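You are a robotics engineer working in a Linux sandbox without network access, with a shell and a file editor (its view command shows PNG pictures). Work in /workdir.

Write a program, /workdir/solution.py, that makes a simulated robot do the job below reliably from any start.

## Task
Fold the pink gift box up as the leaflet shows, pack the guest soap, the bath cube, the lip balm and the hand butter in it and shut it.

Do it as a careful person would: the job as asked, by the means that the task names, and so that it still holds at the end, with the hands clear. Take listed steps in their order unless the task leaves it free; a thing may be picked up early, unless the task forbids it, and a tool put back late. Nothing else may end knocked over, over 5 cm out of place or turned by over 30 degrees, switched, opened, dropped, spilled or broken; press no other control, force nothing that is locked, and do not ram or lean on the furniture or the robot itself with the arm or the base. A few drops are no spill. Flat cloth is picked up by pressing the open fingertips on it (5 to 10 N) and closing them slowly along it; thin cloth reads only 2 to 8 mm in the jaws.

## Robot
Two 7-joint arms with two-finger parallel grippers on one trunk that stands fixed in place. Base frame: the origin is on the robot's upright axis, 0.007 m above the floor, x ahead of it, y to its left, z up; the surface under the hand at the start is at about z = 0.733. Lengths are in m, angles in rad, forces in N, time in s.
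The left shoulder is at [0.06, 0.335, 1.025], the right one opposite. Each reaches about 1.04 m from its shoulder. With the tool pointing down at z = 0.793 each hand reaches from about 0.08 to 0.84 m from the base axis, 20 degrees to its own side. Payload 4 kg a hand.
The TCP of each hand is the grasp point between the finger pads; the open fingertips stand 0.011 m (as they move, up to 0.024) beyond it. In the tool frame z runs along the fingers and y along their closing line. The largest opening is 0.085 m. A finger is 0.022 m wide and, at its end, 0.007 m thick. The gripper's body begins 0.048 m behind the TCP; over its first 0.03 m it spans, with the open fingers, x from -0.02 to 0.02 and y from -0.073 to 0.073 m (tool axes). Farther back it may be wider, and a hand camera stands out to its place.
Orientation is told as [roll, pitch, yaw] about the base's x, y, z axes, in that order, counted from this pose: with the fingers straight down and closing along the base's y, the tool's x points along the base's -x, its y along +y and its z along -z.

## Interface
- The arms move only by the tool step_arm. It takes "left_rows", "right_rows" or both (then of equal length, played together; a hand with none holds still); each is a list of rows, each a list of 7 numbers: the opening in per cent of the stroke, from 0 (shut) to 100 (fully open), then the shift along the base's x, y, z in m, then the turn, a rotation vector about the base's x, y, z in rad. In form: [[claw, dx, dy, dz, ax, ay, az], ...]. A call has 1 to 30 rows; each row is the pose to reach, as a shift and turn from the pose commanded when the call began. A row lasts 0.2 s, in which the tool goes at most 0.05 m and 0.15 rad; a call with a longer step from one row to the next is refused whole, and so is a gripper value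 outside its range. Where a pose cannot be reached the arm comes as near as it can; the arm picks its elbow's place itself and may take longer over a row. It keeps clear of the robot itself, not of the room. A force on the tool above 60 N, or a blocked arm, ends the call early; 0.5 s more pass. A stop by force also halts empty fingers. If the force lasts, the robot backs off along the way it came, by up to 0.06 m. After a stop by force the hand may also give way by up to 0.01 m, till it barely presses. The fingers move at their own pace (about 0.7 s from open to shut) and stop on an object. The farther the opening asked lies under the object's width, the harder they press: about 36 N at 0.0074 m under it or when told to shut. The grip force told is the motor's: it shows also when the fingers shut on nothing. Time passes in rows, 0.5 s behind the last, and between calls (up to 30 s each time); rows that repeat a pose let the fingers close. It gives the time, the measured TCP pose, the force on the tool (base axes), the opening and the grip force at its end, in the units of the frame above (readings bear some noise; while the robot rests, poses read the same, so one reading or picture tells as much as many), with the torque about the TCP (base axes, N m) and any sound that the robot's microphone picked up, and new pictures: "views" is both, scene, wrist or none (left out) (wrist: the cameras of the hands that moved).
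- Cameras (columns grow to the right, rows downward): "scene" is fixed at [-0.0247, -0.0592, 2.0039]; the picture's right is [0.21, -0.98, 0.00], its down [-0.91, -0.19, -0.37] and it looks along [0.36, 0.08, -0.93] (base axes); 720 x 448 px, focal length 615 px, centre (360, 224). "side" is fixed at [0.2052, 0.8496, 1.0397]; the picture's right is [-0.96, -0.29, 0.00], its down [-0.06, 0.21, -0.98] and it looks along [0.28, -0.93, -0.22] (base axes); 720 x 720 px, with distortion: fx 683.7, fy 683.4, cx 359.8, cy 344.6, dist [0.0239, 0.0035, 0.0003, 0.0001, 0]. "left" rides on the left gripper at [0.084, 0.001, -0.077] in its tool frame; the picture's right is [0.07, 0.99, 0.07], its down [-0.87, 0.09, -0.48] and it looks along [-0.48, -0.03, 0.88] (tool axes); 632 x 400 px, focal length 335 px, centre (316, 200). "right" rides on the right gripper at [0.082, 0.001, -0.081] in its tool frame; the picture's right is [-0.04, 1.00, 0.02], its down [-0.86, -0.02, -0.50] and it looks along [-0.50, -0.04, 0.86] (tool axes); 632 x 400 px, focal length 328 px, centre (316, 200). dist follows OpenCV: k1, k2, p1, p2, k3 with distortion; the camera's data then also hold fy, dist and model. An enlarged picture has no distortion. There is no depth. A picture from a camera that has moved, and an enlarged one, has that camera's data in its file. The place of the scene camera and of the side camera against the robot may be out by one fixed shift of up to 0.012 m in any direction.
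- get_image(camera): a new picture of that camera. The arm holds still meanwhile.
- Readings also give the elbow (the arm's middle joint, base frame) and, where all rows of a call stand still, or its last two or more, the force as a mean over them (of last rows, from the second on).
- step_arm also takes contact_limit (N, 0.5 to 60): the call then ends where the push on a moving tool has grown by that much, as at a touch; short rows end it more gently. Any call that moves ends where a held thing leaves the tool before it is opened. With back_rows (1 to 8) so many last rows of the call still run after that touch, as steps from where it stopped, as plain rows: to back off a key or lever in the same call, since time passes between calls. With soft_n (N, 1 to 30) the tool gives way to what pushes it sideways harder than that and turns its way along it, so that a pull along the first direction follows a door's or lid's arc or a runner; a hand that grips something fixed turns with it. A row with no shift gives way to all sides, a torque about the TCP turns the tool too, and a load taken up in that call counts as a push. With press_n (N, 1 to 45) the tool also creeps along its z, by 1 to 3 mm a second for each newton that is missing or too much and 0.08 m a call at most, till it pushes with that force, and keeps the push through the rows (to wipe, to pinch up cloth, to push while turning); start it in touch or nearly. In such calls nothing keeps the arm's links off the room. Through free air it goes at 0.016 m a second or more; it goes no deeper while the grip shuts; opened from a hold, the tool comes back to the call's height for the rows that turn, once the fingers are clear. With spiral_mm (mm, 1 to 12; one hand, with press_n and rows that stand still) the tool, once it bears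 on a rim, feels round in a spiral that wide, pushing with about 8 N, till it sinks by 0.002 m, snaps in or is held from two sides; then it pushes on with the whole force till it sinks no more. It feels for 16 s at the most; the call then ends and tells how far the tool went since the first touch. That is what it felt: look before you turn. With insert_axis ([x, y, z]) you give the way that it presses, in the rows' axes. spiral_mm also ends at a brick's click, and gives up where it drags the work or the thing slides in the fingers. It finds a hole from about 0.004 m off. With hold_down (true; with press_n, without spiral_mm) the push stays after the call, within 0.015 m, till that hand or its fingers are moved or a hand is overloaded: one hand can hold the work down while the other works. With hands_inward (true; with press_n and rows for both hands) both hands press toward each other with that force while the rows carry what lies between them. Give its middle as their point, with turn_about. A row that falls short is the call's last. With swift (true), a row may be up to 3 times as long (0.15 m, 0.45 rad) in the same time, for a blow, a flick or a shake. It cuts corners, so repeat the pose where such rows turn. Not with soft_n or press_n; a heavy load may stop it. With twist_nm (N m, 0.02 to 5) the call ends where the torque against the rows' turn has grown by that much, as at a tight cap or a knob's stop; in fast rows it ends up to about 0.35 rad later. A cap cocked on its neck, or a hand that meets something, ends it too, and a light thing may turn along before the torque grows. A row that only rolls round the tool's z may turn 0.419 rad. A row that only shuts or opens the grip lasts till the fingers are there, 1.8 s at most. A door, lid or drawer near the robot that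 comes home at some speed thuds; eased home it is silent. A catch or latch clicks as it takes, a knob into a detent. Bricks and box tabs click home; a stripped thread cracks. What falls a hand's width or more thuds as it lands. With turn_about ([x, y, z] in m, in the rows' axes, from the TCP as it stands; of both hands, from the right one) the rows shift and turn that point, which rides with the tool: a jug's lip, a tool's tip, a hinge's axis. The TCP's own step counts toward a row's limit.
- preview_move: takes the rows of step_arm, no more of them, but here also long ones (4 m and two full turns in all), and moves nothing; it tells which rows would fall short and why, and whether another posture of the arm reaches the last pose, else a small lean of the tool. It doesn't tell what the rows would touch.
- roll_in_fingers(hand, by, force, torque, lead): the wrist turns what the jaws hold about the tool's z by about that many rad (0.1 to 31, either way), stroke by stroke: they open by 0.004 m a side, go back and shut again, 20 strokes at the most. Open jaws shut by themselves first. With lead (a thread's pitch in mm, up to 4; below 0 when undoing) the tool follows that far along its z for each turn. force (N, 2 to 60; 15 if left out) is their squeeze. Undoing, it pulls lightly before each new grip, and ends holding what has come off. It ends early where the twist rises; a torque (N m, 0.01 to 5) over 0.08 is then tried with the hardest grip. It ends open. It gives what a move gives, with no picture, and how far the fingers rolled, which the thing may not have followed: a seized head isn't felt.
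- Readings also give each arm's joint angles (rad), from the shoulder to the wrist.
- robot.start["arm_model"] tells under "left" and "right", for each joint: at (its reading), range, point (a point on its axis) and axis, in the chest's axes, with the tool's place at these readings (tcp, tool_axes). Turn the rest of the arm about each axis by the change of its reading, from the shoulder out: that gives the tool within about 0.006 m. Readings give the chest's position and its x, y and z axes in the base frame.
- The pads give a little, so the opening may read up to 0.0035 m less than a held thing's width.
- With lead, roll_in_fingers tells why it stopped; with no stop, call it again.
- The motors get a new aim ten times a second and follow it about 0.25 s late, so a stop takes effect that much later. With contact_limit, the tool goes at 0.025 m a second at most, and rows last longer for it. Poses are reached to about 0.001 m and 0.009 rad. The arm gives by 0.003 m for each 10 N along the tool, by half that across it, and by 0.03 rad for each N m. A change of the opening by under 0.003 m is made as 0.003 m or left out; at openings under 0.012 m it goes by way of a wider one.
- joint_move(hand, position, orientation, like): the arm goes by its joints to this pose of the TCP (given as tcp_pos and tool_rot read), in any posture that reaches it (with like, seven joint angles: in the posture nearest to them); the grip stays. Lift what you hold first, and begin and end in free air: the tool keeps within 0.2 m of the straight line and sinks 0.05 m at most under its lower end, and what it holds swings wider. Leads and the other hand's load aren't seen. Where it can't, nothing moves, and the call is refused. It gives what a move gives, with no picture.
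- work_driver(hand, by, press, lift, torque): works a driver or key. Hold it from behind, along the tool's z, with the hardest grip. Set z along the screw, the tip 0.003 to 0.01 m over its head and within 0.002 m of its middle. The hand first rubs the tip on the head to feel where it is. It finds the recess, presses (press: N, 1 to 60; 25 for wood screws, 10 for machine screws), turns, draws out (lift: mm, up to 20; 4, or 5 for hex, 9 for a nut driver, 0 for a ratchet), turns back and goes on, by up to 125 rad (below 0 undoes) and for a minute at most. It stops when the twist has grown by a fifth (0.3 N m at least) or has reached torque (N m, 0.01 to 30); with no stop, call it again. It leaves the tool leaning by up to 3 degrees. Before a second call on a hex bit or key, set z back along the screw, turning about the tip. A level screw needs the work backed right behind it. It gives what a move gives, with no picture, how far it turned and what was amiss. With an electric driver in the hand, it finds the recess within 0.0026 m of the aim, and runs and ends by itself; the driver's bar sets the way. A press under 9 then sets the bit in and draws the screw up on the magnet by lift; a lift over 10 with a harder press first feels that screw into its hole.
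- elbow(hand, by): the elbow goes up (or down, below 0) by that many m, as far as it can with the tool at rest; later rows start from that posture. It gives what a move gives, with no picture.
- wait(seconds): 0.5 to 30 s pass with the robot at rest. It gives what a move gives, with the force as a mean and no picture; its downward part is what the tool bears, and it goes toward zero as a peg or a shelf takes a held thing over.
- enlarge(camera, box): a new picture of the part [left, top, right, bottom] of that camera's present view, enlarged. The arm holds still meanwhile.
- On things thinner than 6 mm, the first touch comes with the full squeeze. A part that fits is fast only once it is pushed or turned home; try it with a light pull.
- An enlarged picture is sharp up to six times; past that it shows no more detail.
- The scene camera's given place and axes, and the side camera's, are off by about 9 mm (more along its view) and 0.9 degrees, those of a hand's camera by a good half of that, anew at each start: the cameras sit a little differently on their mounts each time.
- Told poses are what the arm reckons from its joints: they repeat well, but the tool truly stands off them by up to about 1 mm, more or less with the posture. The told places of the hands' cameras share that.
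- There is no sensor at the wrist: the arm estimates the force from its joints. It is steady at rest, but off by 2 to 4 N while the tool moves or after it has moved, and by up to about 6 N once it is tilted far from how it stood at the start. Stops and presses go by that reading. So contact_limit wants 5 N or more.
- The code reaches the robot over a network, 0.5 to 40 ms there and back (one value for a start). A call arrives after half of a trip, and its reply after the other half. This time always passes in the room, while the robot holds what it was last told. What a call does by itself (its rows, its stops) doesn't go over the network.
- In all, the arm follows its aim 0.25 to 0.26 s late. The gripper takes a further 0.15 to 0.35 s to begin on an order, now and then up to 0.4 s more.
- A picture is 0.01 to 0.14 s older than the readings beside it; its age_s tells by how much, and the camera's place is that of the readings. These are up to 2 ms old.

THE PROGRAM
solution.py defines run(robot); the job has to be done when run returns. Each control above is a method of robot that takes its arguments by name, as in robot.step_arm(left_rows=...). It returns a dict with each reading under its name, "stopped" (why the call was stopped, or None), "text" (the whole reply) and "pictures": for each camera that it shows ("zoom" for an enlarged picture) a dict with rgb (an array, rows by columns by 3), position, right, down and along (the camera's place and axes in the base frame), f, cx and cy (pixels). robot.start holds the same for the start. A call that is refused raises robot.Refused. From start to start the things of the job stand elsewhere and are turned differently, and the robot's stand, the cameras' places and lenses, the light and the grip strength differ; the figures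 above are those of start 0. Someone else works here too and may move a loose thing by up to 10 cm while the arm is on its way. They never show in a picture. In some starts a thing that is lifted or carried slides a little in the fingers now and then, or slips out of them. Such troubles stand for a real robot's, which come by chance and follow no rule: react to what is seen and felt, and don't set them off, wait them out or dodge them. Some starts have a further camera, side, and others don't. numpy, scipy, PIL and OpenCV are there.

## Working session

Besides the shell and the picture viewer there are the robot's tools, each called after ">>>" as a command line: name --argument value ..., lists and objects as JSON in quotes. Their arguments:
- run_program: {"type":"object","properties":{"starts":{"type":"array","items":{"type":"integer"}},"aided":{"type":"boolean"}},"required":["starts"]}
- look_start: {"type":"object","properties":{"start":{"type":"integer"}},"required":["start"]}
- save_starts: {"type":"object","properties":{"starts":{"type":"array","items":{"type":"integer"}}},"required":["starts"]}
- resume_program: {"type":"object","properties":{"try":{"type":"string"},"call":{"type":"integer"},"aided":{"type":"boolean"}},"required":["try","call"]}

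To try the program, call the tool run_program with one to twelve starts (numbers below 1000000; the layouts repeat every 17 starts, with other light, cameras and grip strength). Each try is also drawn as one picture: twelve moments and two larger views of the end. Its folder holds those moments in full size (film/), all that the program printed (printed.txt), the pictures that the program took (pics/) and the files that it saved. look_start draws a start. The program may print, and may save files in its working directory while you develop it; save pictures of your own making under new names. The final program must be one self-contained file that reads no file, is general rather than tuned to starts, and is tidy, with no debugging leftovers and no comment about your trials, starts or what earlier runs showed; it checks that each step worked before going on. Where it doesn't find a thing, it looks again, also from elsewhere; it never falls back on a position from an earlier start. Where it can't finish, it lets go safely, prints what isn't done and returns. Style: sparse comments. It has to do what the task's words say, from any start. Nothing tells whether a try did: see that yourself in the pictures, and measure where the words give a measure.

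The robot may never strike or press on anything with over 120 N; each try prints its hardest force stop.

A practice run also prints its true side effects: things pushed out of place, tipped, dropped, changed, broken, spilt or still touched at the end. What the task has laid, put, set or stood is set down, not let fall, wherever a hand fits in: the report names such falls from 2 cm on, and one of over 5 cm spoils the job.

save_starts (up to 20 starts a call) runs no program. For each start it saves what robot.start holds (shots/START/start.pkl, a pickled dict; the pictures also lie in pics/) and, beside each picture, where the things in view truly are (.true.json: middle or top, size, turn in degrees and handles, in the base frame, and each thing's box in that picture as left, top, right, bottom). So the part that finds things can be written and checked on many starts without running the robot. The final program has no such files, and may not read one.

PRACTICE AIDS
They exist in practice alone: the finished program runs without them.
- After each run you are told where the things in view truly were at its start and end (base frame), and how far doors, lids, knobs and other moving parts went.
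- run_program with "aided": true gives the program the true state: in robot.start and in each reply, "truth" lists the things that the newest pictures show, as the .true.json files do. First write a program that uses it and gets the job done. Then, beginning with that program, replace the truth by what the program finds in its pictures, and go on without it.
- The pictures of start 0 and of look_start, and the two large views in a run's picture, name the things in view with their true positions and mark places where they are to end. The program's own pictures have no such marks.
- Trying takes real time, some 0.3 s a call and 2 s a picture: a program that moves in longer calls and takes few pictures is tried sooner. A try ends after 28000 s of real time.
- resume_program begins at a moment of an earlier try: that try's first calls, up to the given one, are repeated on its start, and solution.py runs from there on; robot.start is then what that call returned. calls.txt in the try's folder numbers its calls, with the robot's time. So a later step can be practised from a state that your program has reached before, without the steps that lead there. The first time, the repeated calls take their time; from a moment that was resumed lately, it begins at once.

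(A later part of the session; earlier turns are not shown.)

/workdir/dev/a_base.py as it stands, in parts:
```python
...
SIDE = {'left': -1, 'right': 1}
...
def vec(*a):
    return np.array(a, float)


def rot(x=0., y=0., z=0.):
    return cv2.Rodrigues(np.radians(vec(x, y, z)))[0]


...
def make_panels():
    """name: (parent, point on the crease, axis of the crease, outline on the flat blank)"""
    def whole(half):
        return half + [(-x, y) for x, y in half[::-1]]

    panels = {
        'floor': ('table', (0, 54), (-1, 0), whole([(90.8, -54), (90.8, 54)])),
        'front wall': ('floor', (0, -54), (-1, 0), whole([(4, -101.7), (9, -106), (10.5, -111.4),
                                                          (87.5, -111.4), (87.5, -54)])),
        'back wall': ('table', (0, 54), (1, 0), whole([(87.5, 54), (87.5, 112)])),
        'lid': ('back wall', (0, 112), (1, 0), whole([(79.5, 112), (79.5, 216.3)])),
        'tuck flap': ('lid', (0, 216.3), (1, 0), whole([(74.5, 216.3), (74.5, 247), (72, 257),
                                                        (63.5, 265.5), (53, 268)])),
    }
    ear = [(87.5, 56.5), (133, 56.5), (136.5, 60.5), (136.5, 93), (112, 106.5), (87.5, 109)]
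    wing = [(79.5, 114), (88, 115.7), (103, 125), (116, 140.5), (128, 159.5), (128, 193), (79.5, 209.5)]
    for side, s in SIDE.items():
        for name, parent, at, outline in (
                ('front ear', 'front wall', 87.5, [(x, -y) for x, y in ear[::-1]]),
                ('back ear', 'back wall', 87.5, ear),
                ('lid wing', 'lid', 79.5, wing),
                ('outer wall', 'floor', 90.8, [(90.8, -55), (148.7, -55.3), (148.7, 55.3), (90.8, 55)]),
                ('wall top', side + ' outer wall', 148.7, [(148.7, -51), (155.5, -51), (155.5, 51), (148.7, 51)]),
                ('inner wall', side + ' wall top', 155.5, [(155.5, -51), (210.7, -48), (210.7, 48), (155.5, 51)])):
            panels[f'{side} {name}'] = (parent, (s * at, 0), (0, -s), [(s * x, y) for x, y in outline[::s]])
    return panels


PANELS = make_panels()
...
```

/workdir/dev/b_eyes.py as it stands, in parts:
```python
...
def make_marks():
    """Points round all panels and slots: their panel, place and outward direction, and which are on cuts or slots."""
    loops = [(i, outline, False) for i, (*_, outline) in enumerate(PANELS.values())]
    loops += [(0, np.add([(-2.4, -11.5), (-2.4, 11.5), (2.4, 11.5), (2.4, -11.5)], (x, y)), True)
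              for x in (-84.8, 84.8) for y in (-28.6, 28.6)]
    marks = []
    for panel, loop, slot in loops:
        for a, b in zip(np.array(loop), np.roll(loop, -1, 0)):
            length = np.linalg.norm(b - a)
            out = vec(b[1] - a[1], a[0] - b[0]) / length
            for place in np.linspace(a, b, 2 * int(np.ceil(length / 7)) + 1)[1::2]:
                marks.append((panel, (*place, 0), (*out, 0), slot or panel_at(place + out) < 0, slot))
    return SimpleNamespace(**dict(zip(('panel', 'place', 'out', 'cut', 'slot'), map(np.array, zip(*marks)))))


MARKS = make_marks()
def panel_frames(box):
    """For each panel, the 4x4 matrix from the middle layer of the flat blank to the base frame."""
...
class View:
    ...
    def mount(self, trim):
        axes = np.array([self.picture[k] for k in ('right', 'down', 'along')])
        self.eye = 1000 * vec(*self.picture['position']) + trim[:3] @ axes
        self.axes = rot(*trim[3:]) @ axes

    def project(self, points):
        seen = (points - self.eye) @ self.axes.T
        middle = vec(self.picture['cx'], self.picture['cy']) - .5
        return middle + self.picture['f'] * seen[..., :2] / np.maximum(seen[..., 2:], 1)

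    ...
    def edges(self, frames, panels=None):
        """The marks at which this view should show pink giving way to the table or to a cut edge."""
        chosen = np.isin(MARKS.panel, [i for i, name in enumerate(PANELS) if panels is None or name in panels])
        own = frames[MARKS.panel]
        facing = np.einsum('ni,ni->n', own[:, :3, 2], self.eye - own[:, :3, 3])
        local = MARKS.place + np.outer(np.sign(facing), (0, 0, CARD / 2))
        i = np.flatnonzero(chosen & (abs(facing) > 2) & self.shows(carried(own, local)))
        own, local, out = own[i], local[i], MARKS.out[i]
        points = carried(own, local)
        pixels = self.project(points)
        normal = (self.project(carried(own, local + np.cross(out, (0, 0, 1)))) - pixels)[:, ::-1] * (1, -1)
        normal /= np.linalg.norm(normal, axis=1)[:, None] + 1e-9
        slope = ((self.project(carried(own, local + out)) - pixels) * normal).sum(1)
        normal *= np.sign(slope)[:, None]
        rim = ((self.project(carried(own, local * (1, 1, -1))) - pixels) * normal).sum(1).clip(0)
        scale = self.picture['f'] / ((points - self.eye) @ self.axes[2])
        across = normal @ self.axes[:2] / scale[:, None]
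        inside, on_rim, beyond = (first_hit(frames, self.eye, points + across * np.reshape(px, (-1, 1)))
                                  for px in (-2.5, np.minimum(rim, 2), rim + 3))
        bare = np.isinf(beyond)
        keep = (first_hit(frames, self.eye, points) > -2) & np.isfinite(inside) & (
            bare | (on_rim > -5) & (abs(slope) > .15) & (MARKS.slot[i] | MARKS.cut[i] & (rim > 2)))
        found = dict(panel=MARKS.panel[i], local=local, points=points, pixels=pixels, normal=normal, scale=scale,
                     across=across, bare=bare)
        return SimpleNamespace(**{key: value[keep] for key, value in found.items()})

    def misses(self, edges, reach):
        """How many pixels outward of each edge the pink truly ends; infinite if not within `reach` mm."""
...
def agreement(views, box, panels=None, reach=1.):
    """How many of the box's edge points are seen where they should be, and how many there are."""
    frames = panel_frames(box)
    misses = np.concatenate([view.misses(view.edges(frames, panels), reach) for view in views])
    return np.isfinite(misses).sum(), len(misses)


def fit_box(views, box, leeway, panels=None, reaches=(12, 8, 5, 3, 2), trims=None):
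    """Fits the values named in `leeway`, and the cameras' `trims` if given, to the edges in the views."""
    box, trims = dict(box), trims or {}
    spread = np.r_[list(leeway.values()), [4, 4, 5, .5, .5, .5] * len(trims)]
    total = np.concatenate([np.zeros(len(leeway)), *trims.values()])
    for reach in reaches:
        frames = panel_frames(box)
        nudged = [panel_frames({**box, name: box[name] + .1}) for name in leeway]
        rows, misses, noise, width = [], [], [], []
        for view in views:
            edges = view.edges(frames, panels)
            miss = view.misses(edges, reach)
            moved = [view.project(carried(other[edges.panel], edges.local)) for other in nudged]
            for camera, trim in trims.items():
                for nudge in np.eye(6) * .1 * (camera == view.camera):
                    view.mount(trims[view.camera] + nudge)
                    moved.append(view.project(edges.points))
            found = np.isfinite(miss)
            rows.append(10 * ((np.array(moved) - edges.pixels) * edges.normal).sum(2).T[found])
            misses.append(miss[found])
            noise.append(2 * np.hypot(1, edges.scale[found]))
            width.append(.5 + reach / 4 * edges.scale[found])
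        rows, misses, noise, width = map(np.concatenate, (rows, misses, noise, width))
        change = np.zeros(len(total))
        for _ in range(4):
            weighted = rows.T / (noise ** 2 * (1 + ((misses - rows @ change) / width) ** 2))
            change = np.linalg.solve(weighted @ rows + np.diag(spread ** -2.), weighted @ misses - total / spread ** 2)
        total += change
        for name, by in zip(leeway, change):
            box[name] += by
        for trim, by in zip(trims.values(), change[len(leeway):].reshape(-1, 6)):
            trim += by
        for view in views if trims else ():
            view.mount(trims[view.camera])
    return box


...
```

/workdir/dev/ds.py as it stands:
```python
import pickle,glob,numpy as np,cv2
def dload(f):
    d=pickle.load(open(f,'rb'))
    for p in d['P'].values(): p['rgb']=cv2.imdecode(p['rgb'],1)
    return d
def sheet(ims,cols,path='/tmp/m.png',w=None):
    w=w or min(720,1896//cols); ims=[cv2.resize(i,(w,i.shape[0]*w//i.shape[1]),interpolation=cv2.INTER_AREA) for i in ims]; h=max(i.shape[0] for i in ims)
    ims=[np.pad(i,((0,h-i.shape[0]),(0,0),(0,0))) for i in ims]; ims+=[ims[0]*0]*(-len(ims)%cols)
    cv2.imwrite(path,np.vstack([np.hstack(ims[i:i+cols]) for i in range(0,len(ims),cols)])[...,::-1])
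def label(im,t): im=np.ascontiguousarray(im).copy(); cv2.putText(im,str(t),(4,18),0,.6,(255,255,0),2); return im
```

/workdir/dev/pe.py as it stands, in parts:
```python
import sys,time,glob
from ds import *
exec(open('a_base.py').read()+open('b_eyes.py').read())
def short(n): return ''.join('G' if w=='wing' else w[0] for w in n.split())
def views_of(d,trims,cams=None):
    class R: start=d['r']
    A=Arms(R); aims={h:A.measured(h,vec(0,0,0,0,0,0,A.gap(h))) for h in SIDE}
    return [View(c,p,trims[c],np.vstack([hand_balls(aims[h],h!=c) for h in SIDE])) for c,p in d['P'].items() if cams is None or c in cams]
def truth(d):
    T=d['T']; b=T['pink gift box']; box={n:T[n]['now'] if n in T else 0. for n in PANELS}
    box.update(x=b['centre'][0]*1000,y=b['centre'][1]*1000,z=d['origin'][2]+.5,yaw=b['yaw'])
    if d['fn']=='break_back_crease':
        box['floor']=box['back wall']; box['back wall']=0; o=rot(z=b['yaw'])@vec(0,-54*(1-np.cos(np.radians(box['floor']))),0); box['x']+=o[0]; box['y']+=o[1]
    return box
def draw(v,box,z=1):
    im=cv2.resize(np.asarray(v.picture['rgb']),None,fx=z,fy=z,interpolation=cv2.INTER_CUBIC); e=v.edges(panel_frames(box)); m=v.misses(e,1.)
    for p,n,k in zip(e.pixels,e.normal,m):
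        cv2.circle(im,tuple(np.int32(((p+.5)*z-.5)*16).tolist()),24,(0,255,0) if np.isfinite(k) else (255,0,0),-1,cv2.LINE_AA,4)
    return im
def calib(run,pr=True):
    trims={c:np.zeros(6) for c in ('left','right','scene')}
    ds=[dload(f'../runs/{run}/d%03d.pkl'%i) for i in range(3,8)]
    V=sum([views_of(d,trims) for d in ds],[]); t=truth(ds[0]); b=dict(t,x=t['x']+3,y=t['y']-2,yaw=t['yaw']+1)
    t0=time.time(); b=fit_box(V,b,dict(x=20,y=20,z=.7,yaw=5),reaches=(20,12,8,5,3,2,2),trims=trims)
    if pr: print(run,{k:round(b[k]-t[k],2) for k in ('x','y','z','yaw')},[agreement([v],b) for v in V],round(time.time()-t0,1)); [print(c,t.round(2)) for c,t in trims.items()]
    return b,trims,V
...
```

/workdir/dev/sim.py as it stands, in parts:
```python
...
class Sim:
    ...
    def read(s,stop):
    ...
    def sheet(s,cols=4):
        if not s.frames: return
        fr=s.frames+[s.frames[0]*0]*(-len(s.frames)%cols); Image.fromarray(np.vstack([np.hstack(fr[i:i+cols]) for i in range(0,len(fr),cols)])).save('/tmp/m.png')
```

View /tmp/m.png

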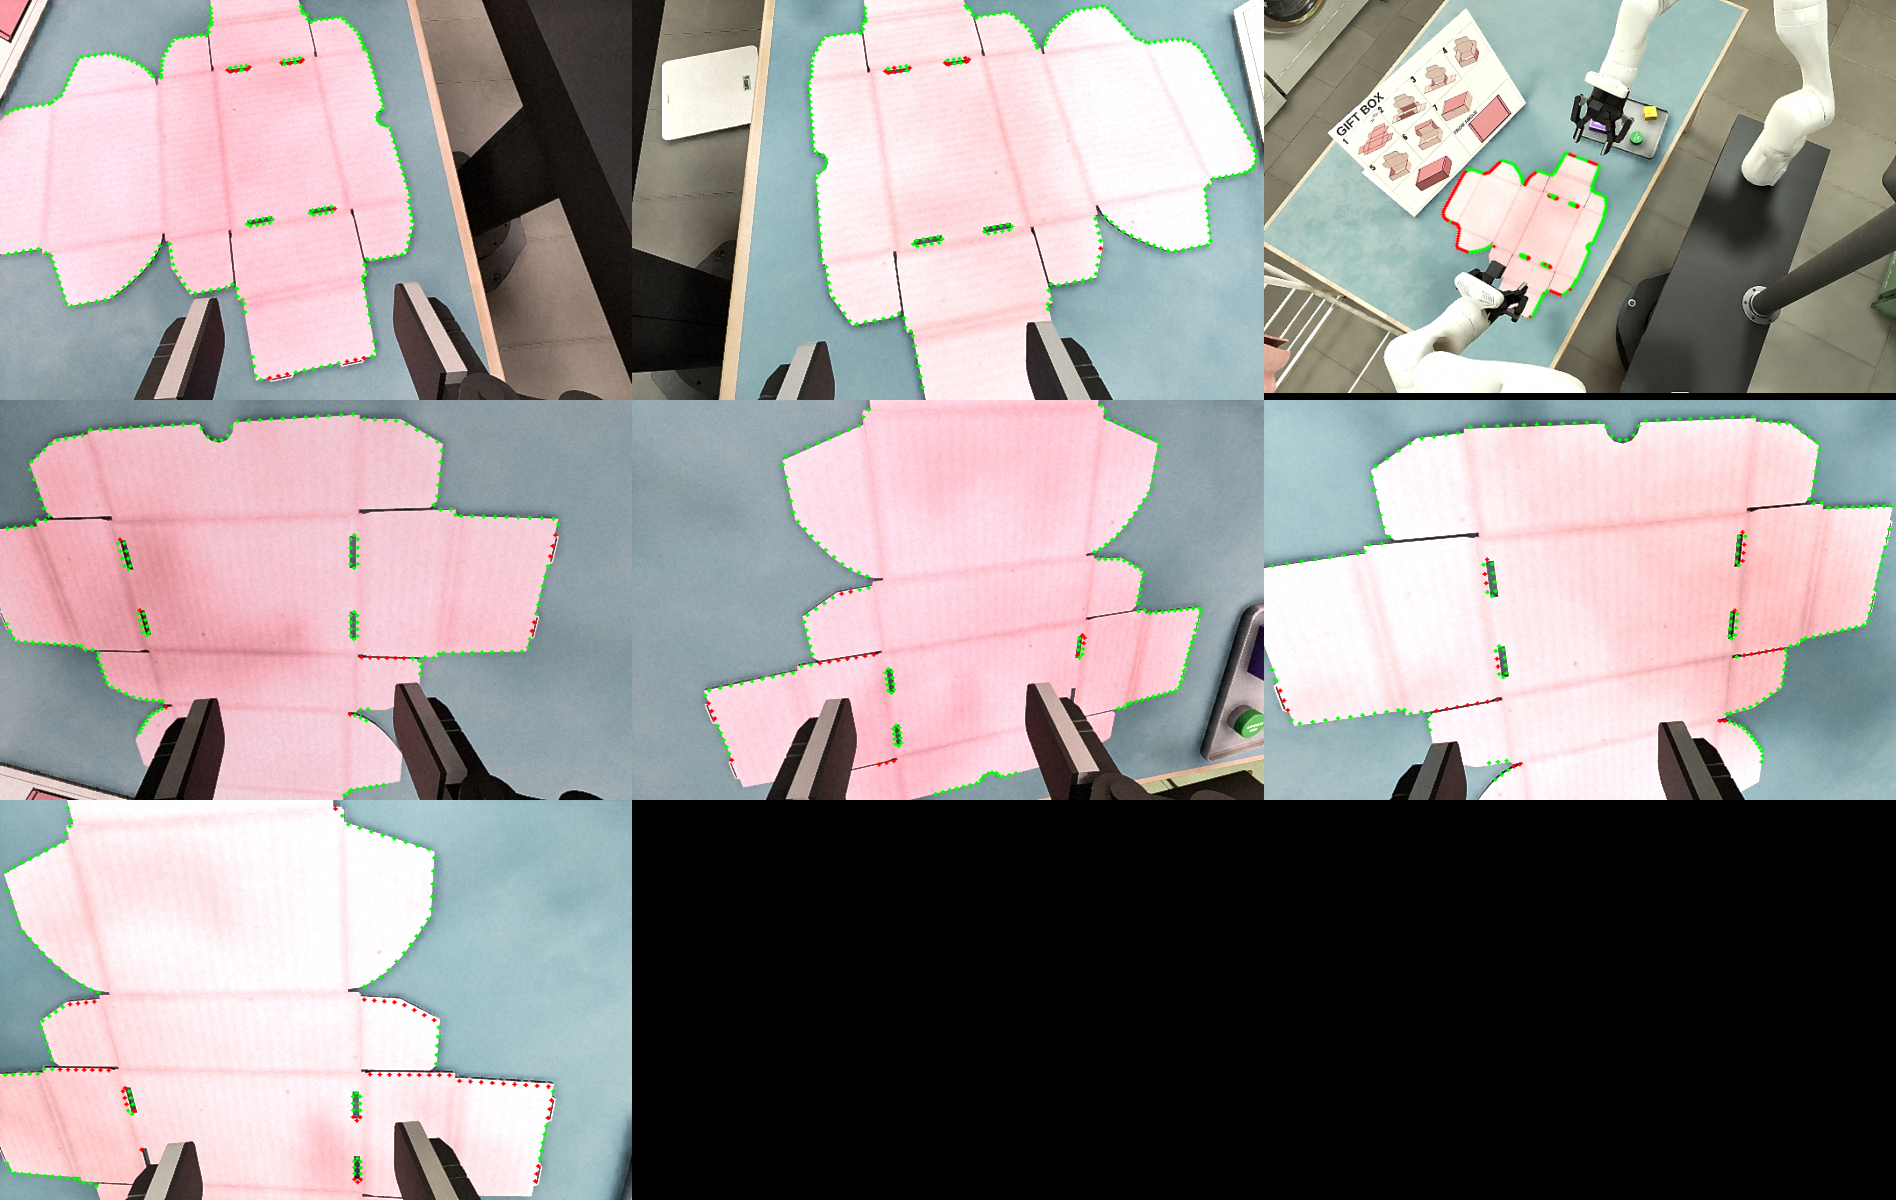

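```bash
cd /workdir/dev; cat > /tmp/t1.py <<'E'
import sys; sys.path.insert(0,'.')
import pe
from pe import *
np.set_printoptions(suppress=True,linewidth=200)
src=open('b_eyes.py').read()
for sp in ('1e-4,1e-4,1e-4,1e-4','2,1e-4,1e-4,1e-4','2,3,1e-4,1e-4','2,3,5,5'):
    s=src.replace("rot(*trim[3:]) @ axes","rot(*trim[3:6]) @ axes; self.t=trim.copy()").replace("return middle + self.picture['f'] * seen[..., :2] / np.maximum(seen[..., 2:], 1)","q=seen[..., :2] / np.maximum(seen[..., 2:], 1); return middle+self.t[8:] + self.picture['f']*(1+self.t[6]/100) * q*(1+self.t[7]/100*np.minimum(2,(q**2).sum(-1,keepdims=True)))").replace(".5, .5, .5]",".5, .5, .5,"+sp+"]").replace("np.eye(6)","np.eye(10)").replace("reshape(-1, 6)","reshape(-1, 10)")
    exec(s,pe.__dict__); print(sp)
    for r in (11,17,6,9,20,5):
        trims={c:np.zeros(10) for c in ('left','right','scene')}
        ds=[dload(f'../runs/039_start{r}/d%03d.pkl'%i) for i in range(3,8)]
        V=sum([views_of(d,trims) for d in ds],[]); t=truth(ds[0])
        b=pe.fit_box(V,t,dict(x=20,y=20,z=.3,yaw=5),reaches=(20,12,8,5,3,2,2),trims=trims)
        m=[v.misses(v.edges(panel_frames(b)),3) for v in V]
        print(r,vec(*[b[k]-t[k] for k in ('x','y','z','yaw')]).round(1),vec(*[np.median(abs(x)) for x in m]).round(2),*[trims[c][[2,6,7,8,9]].round(1) for c in trims])
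E
python3 /tmp/t1.py
```

```text
1e-4,1e-4,1e-4,1e-4
11 [-0.6 -0.5 -0.2  0.2] [0.81 0.55 0.55 1.   2.   0.51 0.92] [ 8.2  0.   0.  -0.   0. ] [ 7.9  0.  -0.  -0.   0. ] [20.3  0.   0.  -0.  -0. ]
17 [-0.3 -0.9 -0.3  0.6] [0.87 0.86 0.3  0.91 1.43 1.21 0.81] [-7.2 -0.  -0.   0.   0. ] [-8.6 -0.  -0.   0.  -0. ] [2.6 0.  0.  0.  0. ]
6 [-0.6  0.6 -0.3 -0.4] [0.58 0.89 0.33 0.63 0.85 1.06 0.81] [ 3.8  0.  -0.   0.  -0. ] [ 5.5 -0.   0.  -0.   0. ] [11.4  0.   0.   0.  -0. ]
9 [-0.6 -0.3 -0.2  0.4] [0.54 0.5  1.09 0.81 0.92 0.66 0.75] [ 2.  0. -0.  0. -0.] [-5.8 -0.  -0.  -0.  -0. ] [12.3  0.   0.  -0.  -0. ]
20 [-0.3  0.6 -0.2  0.3] [0.63 0.58 0.26 0.53 0.88 0.47 0.97] [-0.3 -0.  -0.   0.  -0. ] [ 4.6  0.   0.  -0.  -0. ] [ 5.6  0.   0.   0.  -0. ]
5 [ 0.4 -0.6 -0.3  0. ] [0.76 0.73 1.02 0.64 0.97 1.05 1.56] [ 8.4  0.   0.   0.  -0. ] [ 5.1  0.  -0.  -0.   0. ] [11.6  0.   0.   0.  -0. ]
2,1e-4,1e-4,1e-4
11 [-0.6 -0.5 -0.2  0.2] [0.81 0.53 0.27 0.95 2.05 0.52 0.89] [ 6.9  0.5 -0.  -0.   0. ] [ 7.7  0.1 -0.  -0.   0. ] [ 2.   2.7  0.   0.  -0. ]
17 [-0.3 -0.9 -0.2  0.6] [0.91 0.83 0.29 0.92 1.43 1.35 0.9 ] [-4.2 -1.  -0.   0.   0. ] [-6.6 -0.7 -0.   0.  -0. ] [0.2 0.3 0.  0.  0. ]
6 [-0.6  0.7 -0.3 -0.4] [0.61 0.89 0.29 0.61 0.87 1.   0.86] [ 3.4  0.2 -0.   0.  -0. ] [ 6.7 -0.4  0.  -0.   0. ] [1.  1.4 0.  0.  0. ]
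9 [-0.5 -0.3 -0.2  0.4] [0.57 0.49 0.31 0.8  0.86 0.64 0.77] [ 2. -0. -0.  0. -0.] [-4.6 -0.4 -0.  -0.  -0. ] [ 1.7  2.9  0.  -0.  -0. ]
20 [-0.3  0.5 -0.2  0.3] [0.63 0.58 0.25 0.53 0.91 0.5  0.91] [ 0.3 -0.2 -0.   0.  -0. ] [ 2.8  0.7  0.  -0.  -0. ] [ 0.5  0.7  0.  -0.  -0. ]
5 [ 0.4 -0.6 -0.4  0. ] [0.78 0.65 0.23 0.62 0.95 0.99 1.76] [ 7.4  0.4 -0.   0.   0. ] [ 3.9  0.5 -0.  -0.   0. ] [ 1.2  2.6  0.   0.  -0. ]
2,3,1e-4,1e-4
11 [-0.6 -0.5 -0.2  0.1] [0.72 0.5  0.26 0.97 2.04 0.59 0.67] [ 7.   0.6 -0.2 -0.   0. ] [ 8.   0.2 -0.5 -0.   0. ] [ 1.8  2.6  1.5  0.  -0. ]
17 [-0.3 -1.  -0.2  0.7] [0.79 0.77 0.29 0.91 1.39 1.28 0.82] [-4.5 -0.5 -1.   0.   0. ] [-6.4 -0.5 -0.5  0.  -0. ] [0.2 0.3 0.4 0.  0. ]
6 [-0.6  0.6 -0.3 -0.4] [0.54 0.82 0.28 0.65 0.83 1.03 0.86] [ 3.6  0.2 -0.3 -0.   0. ] [ 6.5 -0.5  0.4 -0.   0. ] [1.  1.4 0.8 0.  0. ]
9 [-0.5 -0.3 -0.2  0.4] [0.55 0.49 0.3  0.78 0.84 0.64 0.72] [ 2.   0.2 -0.4  0.   0. ] [-4.5 -0.2 -0.6 -0.  -0. ] [ 1.7  2.9  0.4 -0.  -0. ]
20 [-0.3  0.5 -0.2  0.3] [0.64 0.59 0.26 0.52 0.91 0.5  0.92] [ 0.5 -0.2 -0.2  0.  -0. ] [ 2.7  0.7  0.1 -0.  -0. ] [ 0.5  0.7  0.1 -0.  -0. ]
5 [ 0.5 -0.6 -0.4  0. ] [0.79 0.61 0.23 0.57 0.96 0.97 1.37] [ 7.5  0.4 -0.   0.   0. ] [ 4.5  0.7 -0.8 -0.   0. ] [ 1.2  2.6  0.2  0.  -0. ]
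2,3,5,5
11 [-0.5 -0.5 -0.2  0.2] [0.72 0.47 0.26 1.04 2.04 0.53 0.66] [ 6.8  0.7 -0.3 -1.7  0.2] [ 7.7  0.3 -0.4 -1.5  1.8] [ 1.8  2.5  1.4  0.3 -1.3]
17 [-0.3 -0.9 -0.2  0.6] [0.72 0.81 0.3  0.9  1.25 1.15 0.75] [-4.9 -0.5 -0.8  2.7  0.5] [-5.9 -0.7 -0.2  1.8 -3.3] [0.2 0.2 0.4 1.5 2.4]
6 [-0.6  0.6 -0.3 -0.4] [0.55 0.84 0.26 0.63 0.83 1.03 0.88] [ 3.7  0.2 -0.3 -0.   0.1] [ 6.7 -0.6  0.4 -0.6  0.7] [0.9 1.3 0.6 3.1 0.1]
9 [-0.5 -0.3 -0.2  0.4] [0.53 0.54 0.32 0.84 0.82 0.64 0.72] [ 2.1  0.1 -0.3  1.4  0. ] [-4.2 -0.3 -0.5 -0.6 -0.8] [ 1.8  2.9  0.4 -4.3 -0.8]
20 [-0.2  0.5 -0.2  0.4] [0.62 0.57 0.25 0.53 0.89 0.56 0.84] [ 0.9 -0.3 -0.2  0.7 -0.6] [ 3.1  0.5  0.2 -1.3 -1.9] [ 0.5  0.7  0.1 -0.1 -2.2]
5 [ 0.6 -0.6 -0.3  0. ] [0.77 0.52 0.25 0.56 0.97 1.07 1.34] [ 7.2  0.4 -0.1  1.   0.8] [ 4.6  0.5 -0.6 -2.6  0.6] [ 1.2  2.5  0.2  2.5 -3.8]
```

```bash
cd /workdir/dev; python3 - <<'E'
s=open('b_eyes.py').read()
s=s.replace("self.axes = rot(*trim[3:]) @ axes\n","self.axes = rot(*trim[3:6]) @ axes\n        self.focal = self.picture['f'] * (1 + trim[6] / 100)\n").replace("middle + self.picture['f'] *","middle + self.focal *").replace("scale = self.picture['f'] /","scale = self.focal /").replace("[4, 4, 5, .5, .5, .5]","[4, 4, 5, .5, .5, .5, 1]").replace("np.eye(6)","np.eye(7)").replace("reshape(-1, 6)","reshape(-1, 7)")
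open('b_eyes.py','w').write(s)
s=open('pe.py').read().replace('np.zeros(6)','np.zeros(7)').replace('z=.7','z=.3').replace("import sys,time,glob","import sys,time,glob,numpy as np\nnp.set_printoptions(suppress=True,linewidth=200,legacy='1.25')")
open('pe.py','w').write(s)
E
cat > /tmp/t1.py <<'E'
import sys; sys.path.insert(0,'.')
from pe import *
R={}
for r in (11,17,6,9,20,5):
    b,trims,V=calib(f'039_start{r}',False); o=[]
    for v in V:
        if v.camera=='scene': continue
        c=fit_box([v],b,dict(x=3,y=3,z=1,yaw=1),reaches=(3,2,2)); o.append(vec(*[c[k]-b[k] for k in ('x','y','z','yaw')]).round(1))
        e=v.edges(panel_frames(c)); m=v.misses(e,3)/e.scale
        for p,l,k in zip(e.panel,e.local,m):
            i=np.flatnonzero((MARKS.panel==p)&(abs(MARKS.place[:,:2]-l[:2]).sum(1)<.01))[0]
            n=short(list(PANELS)[p].replace('left ','').replace('right ',''))
            R.setdefault((n,round(MARKS.out[i][0]*np.sign(l[0]),2)+0,round(MARKS.out[i][1],2)+0),[]).append(k)
    print(r,*o)
for k,v in R.items():
    v=np.array(v); f=np.isfinite(v); print(k,len(v),'%.0f%%'%(100*f.mean()),np.percentile(v[f],(20,50,80)).round(1))
E
python3 /tmp/t1.py
```

```text
11 [-0.1  0.8  0.1 -0.1] [-0.6 -0.6  0.1  0.1] [ 0.1  0.2  0.1 -0. ] [ 3.2  0.5  0.5 -0.4] [-0.1  0.2  0.3  0.1] [ 0.4 -0.7  0.1  0. ]
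17 [-0.5  0.9  0.4 -0. ] [-0.1 -0.6  0.2  0.2] [-0.2 -0.1  0.2 -0.1] [ 0.3  0.5 -0.5 -0. ] [ 0.2 -0.6 -0.1  0. ] [ 0.6 -0.5  0.2 -0.1]
6 [-0.1  0.5  0.1 -0.1] [-0.4 -1.3 -0.   0. ] [ 0.2  0.2  0.2 -0. ] [ 1.1  0.1 -0.2 -0. ] [-1.   0.2  0.   0.2] [ 0.3 -0.6  0.2  0.1]
9 [-0.3  0.4  0.2 -0.1] [-0.4 -0.3  0.2  0. ] [ 0.1  0.   0.2 -0.1] [ 0.4  0.2 -0.1  0.1] [ 0.  -0.   0.2  0.1] [ 0.2 -0.3 -0.3  0. ]
20 [-0.4  0.6  0.1 -0.1] [-0.2 -0.3  0.2  0.1] [-0.1 -0.   0.1 -0. ] [0.2 0.4 0.1 0.1] [ 0.1 -0.2 -0.1  0. ] [ 1.1 -0.4  0.3  0. ]
5 [-0.2  1.   0.4 -0. ] [-0.3 -0.9  0.4  0.1] [-0.2  0.2 -0.  -0. ] [ 0.   0.3 -0.3  0. ] [ 0.2 -0.3  0.   0.1] [ 1.2 -0.6 -0.5  0.1]
('fw', -0.65, -0.76) 61 100% [-0.6 -0.2  0.1]
('fw', -0.96, -0.27) 55 100% [-0.3  0.2  0.6]
('fw', 0.0, -1.0) 566 100% [-0.3 -0.1  0.1]
('l', 0.0, 1.0) 30 100% [0.  0.3 0.6]
('l', 1.0, 0.0) 40 100% [0.5 1.  1.2]
('tf', 0.0, 1.0) 228 94% [-0.3 -0.1  0. ]
('tf', 1.0, 0.0) 151 98% [0.3 0.5 0.8]
('fe', 0.75, 0.66) 43 100% [-0.1  0.1  0.4]
('fe', 1.0, 0.0) 197 100% [-0.1  0.1  0.4]
('fe', 0.48, -0.88) 161 100% [0.4 0.6 0.9]
('fe', 0.1, -0.99) 171 100% [0.4 0.7 1. ]
('be', 0.1, 0.99) 234 100% [1.  1.3 1.7]
('be', 0.48, 0.88) 219 100% [0.7 1.  1.5]
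('be', 1.0, 0.0) 276 100% [0.  0.2 0.4]
('be', 0.75, -0.66) 43 100% [-0.6 -0.3 -0.1]
('lG', 0.32, 0.95) 338 99% [-0.7 -0.3  0. ]
('lG', 1.0, 0.0) 221 100% [-0.3 -0.1  0.2]
('lG', 0.85, -0.53) 185 100% [0.6 0.9 1.1]
('lG', 0.77, -0.64) 145 100% [0.6 0.9 1.2]
('lG', 0.53, -0.85) 163 100% [0.6 0.9 1.3]
('lG', 0.2, -0.98) 41 44% [0.2 0.3 0.7]
('ow', -0.01, 1.0) 195 73% [0.3 0.5 1. ]
('ow', 1.0, 0.0) 76 99% [-0.1  0.2  0.5]
('ow', -0.01, -1.0) 91 100% [-0.   0.1  0.3]
('wt', 0.0, 1.0) 61 100% [0.2 0.6 1. ]
('wt', 0.0, -1.0) 50 100% [-0.   0.1  0.3]
('iw', 1.0, 0.0) 616 99% [-0.4  0.1  2.2]
('iw', 0.05, -1.0) 322 100% [0.  0.2 0.5]
('f', -1.0, 0.0) 518 94% [1.2 1.6 1.9]
('f', 0.0, -1.0) 133 73% [0.  0.5 1.3]
('f', 1.0, 0.0) 518 93% [-1.  -0.7 -0.4]
('f', 0.0, 1.0) 129 65% [0.3 0.9 1.5]
('fw', 1.0, 0.0) 5 60% [0.9 0.9 1. ]
('bw', 1.0, 0.0) 15 87% [0.9 1.2 1.5]
('tf', 0.97, 0.24) 49 96% [-0.1  0.2  0.5]
('tf', 0.71, 0.71) 44 95% [-0.3 -0.1  0.1]
('tf', 0.23, 0.97) 47 94% [-0.3 -0.1  0. ]
('iw', 0.05, 1.0) 417 99% [0.2 0.5 1.1]
('be', 0.0, -1.0) 73 11% [-1.3  1.2  1.3]
('bw', 0.0, 1.0) 1 100% [-0.3 -0.3 -0.3]
('fe', 0.0, 1.0) 36 11% [1.3 1.3 1.4]
```

```bash
cd /workdir/dev; python3 - <<'E'
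s=open('a_base.py').read()
s=s.replace("(136.5, 93), (112, 106.5), (87.5, 109)]","(136.5, 94), (112, 107.5), (87.5, 110)]").replace("(88, 115.7), (103, 125), (116, 140.5), (128, 159.5)","(88, 115), (103.5, 124), (116.5, 139.5), (128, 158)").replace("(74.5, 216.3), (74.5, 247)","(75, 216.3), (75, 247)").replace("(63.5, 265.5), (53, 268)","(63.5, 265.2), (53, 267.7)").replace("(128, 193), (79.5, 209.5)","(128, 192.5), (79.5, 209)")
open('a_base.py','w').write(s)
s=open('b_eyes.py').read()
s=s.replace("[(-2.4, -11.5), (-2.4, 11.5), (2.4, 11.5), (2.4, -11.5)]","[(-2, -11), (-2, 11), (2, 11), (2, -11)]").replace("(-84.8, 84.8)","(-83.7, 83.7)")
open('b_eyes.py','w').write(s)
E
cat rs.py; sed -n 1,12p sim.py
cat > /tmp/t2.py <<'E'
import sys; sys.path.insert(0,'.')
from pe import *
run=sys.argv[1]; b,trims,V=calib(run,False); ims=[]
for i in eval(sys.argv[2]):
    d=dload(f'../runs/{run}/d%03d.pkl'%i); V=views_of(d,trims,SIDE); t=truth(d)
    c=fit_box(V,t,dict(x=5,y=5,yaw=2,**{n:3 for n in PANELS if n!='floor'}),reaches=(3,2,2))
    print(i,d['fn'],[agreement([v],c) for v in V],vec(*[c[k]-t[k] for k in ('x','y','yaw')]).round(1),*['%s%+.0f'%(short(n),c[n]-t[n]) for n in PANELS if abs(c[n]-t[n])>1.5])
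    ims+=[label(draw(v,c),i) for v in V]
sheet(ims,4)
E
python3 /tmp/t2.py 039_start11 '(8,9,10,11,13,18,20,23,25,29)'
```

```text
"""rs.py LOAD SAVE 'code' [film] [k=v ...]"""
import sys,pickle,os; os.chdir('/workdir/dev')
from sim import *
G=dict(globals()); 
for f in ('c_job.py','d_dev.py'): exec(compile(open(f).read(),f,'exec'),G)
kw=dict(a.split('=') for a in sys.argv[4:] if '=' in a); kw={k:eval(v) for k,v in kw.items()}
view={k:kw.pop(k) for k in ('eye','at','f') if k in kw}
s=Sim(**kw); s.film='film' in sys.argv; s.view=view
K=('cmd','g','gt','rest','peak','latched')
if sys.argv[1]!='-':
    st=pickle.load(open('/tmp/st_'+sys.argv[1],'rb')); s.d.qpos[:]=st['q']; s.m.qpos_spring[:]=st['qs']; s.d.time=st['t']
    for k in K: setattr(s,k,st[k])
    s.crease(0); mujoco.mj_forward(s.m,s.d); s.start=s.read(None)
j=G['Dev'](s); j.origin[2]=740; j.locate()
if sys.argv[1]!='-': j.arms.aim=st['aim']; j.shown=st['shown']
try: exec(sys.argv[3],dict(G,j=j,s=s))
finally: s.sheet()
pickle.dump(dict({k:getattr(s,k) for k in K},q=s.d.qpos.copy(),qs=s.m.qpos_spring.copy(),t=s.d.time,aim=j.arms.aim,shown=j.shown),open('/tmp/st_'+sys.argv[2],'wb'))
import sys,os; sys.path.insert(0,os.path.dirname(__file__))
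import numpy as np, mujoco, cv2
from a_base import *
from PIL import Image
def S(*a): return ' '.join('%g'%x for x in np.r_[a])
def short(n): return ''.join('G' if w=='wing' else w[0] for w in n.split())
def bar(a,b,hx,ht,name):
    a,b=vec(*a),vec(*b); d=b-a
    return f'<geom name="{name}" class="h" type="box" pos="{S(0,(a+b)/2)}" size="{S(hx,np.hypot(*d)/2,ht)}" euler="{np.degrees(np.arctan2(d[1],d[0]))} 0 0"/>'
def hand(h,mu):
    f='';eq='';act=''
    for k in (0,1):
8 break_back_crease [(55, 63), (72, 72)] [-0.9 -1.  -0.2]
9 raise_front_wall [(58, 81), (62, 62)] [-0.2 -1.  -0.1]
10 raise_front_wall [(117, 161), (237, 249)] [-0.2 -1.2  0. ] rbe-2 row-2
11 raise_back_wall [(108, 128), (176, 201)] [-0.3 -1.2 -0.1]
13 fold_back_ear [(2, 27), (160, 171)] [-1.9 -0.4 -0.1]
18 lift_side [(107, 129), (36, 38)] [ 0.3 -0.6  0.1]
20 fold_sides [(105, 116), (171, 185)] [ 0.5 -1.2 -0.1]
23 fold_sides [(104, 115), (116, 124)] [ 0.6 -0.7 -0.1]
25 fold_sides [(79, 88), (112, 131)] [ 0.4 -1.2 -0.6] bw+2
29 pack [(77, 82), (129, 170)] [ 1.  -1.5 -0. ]
```

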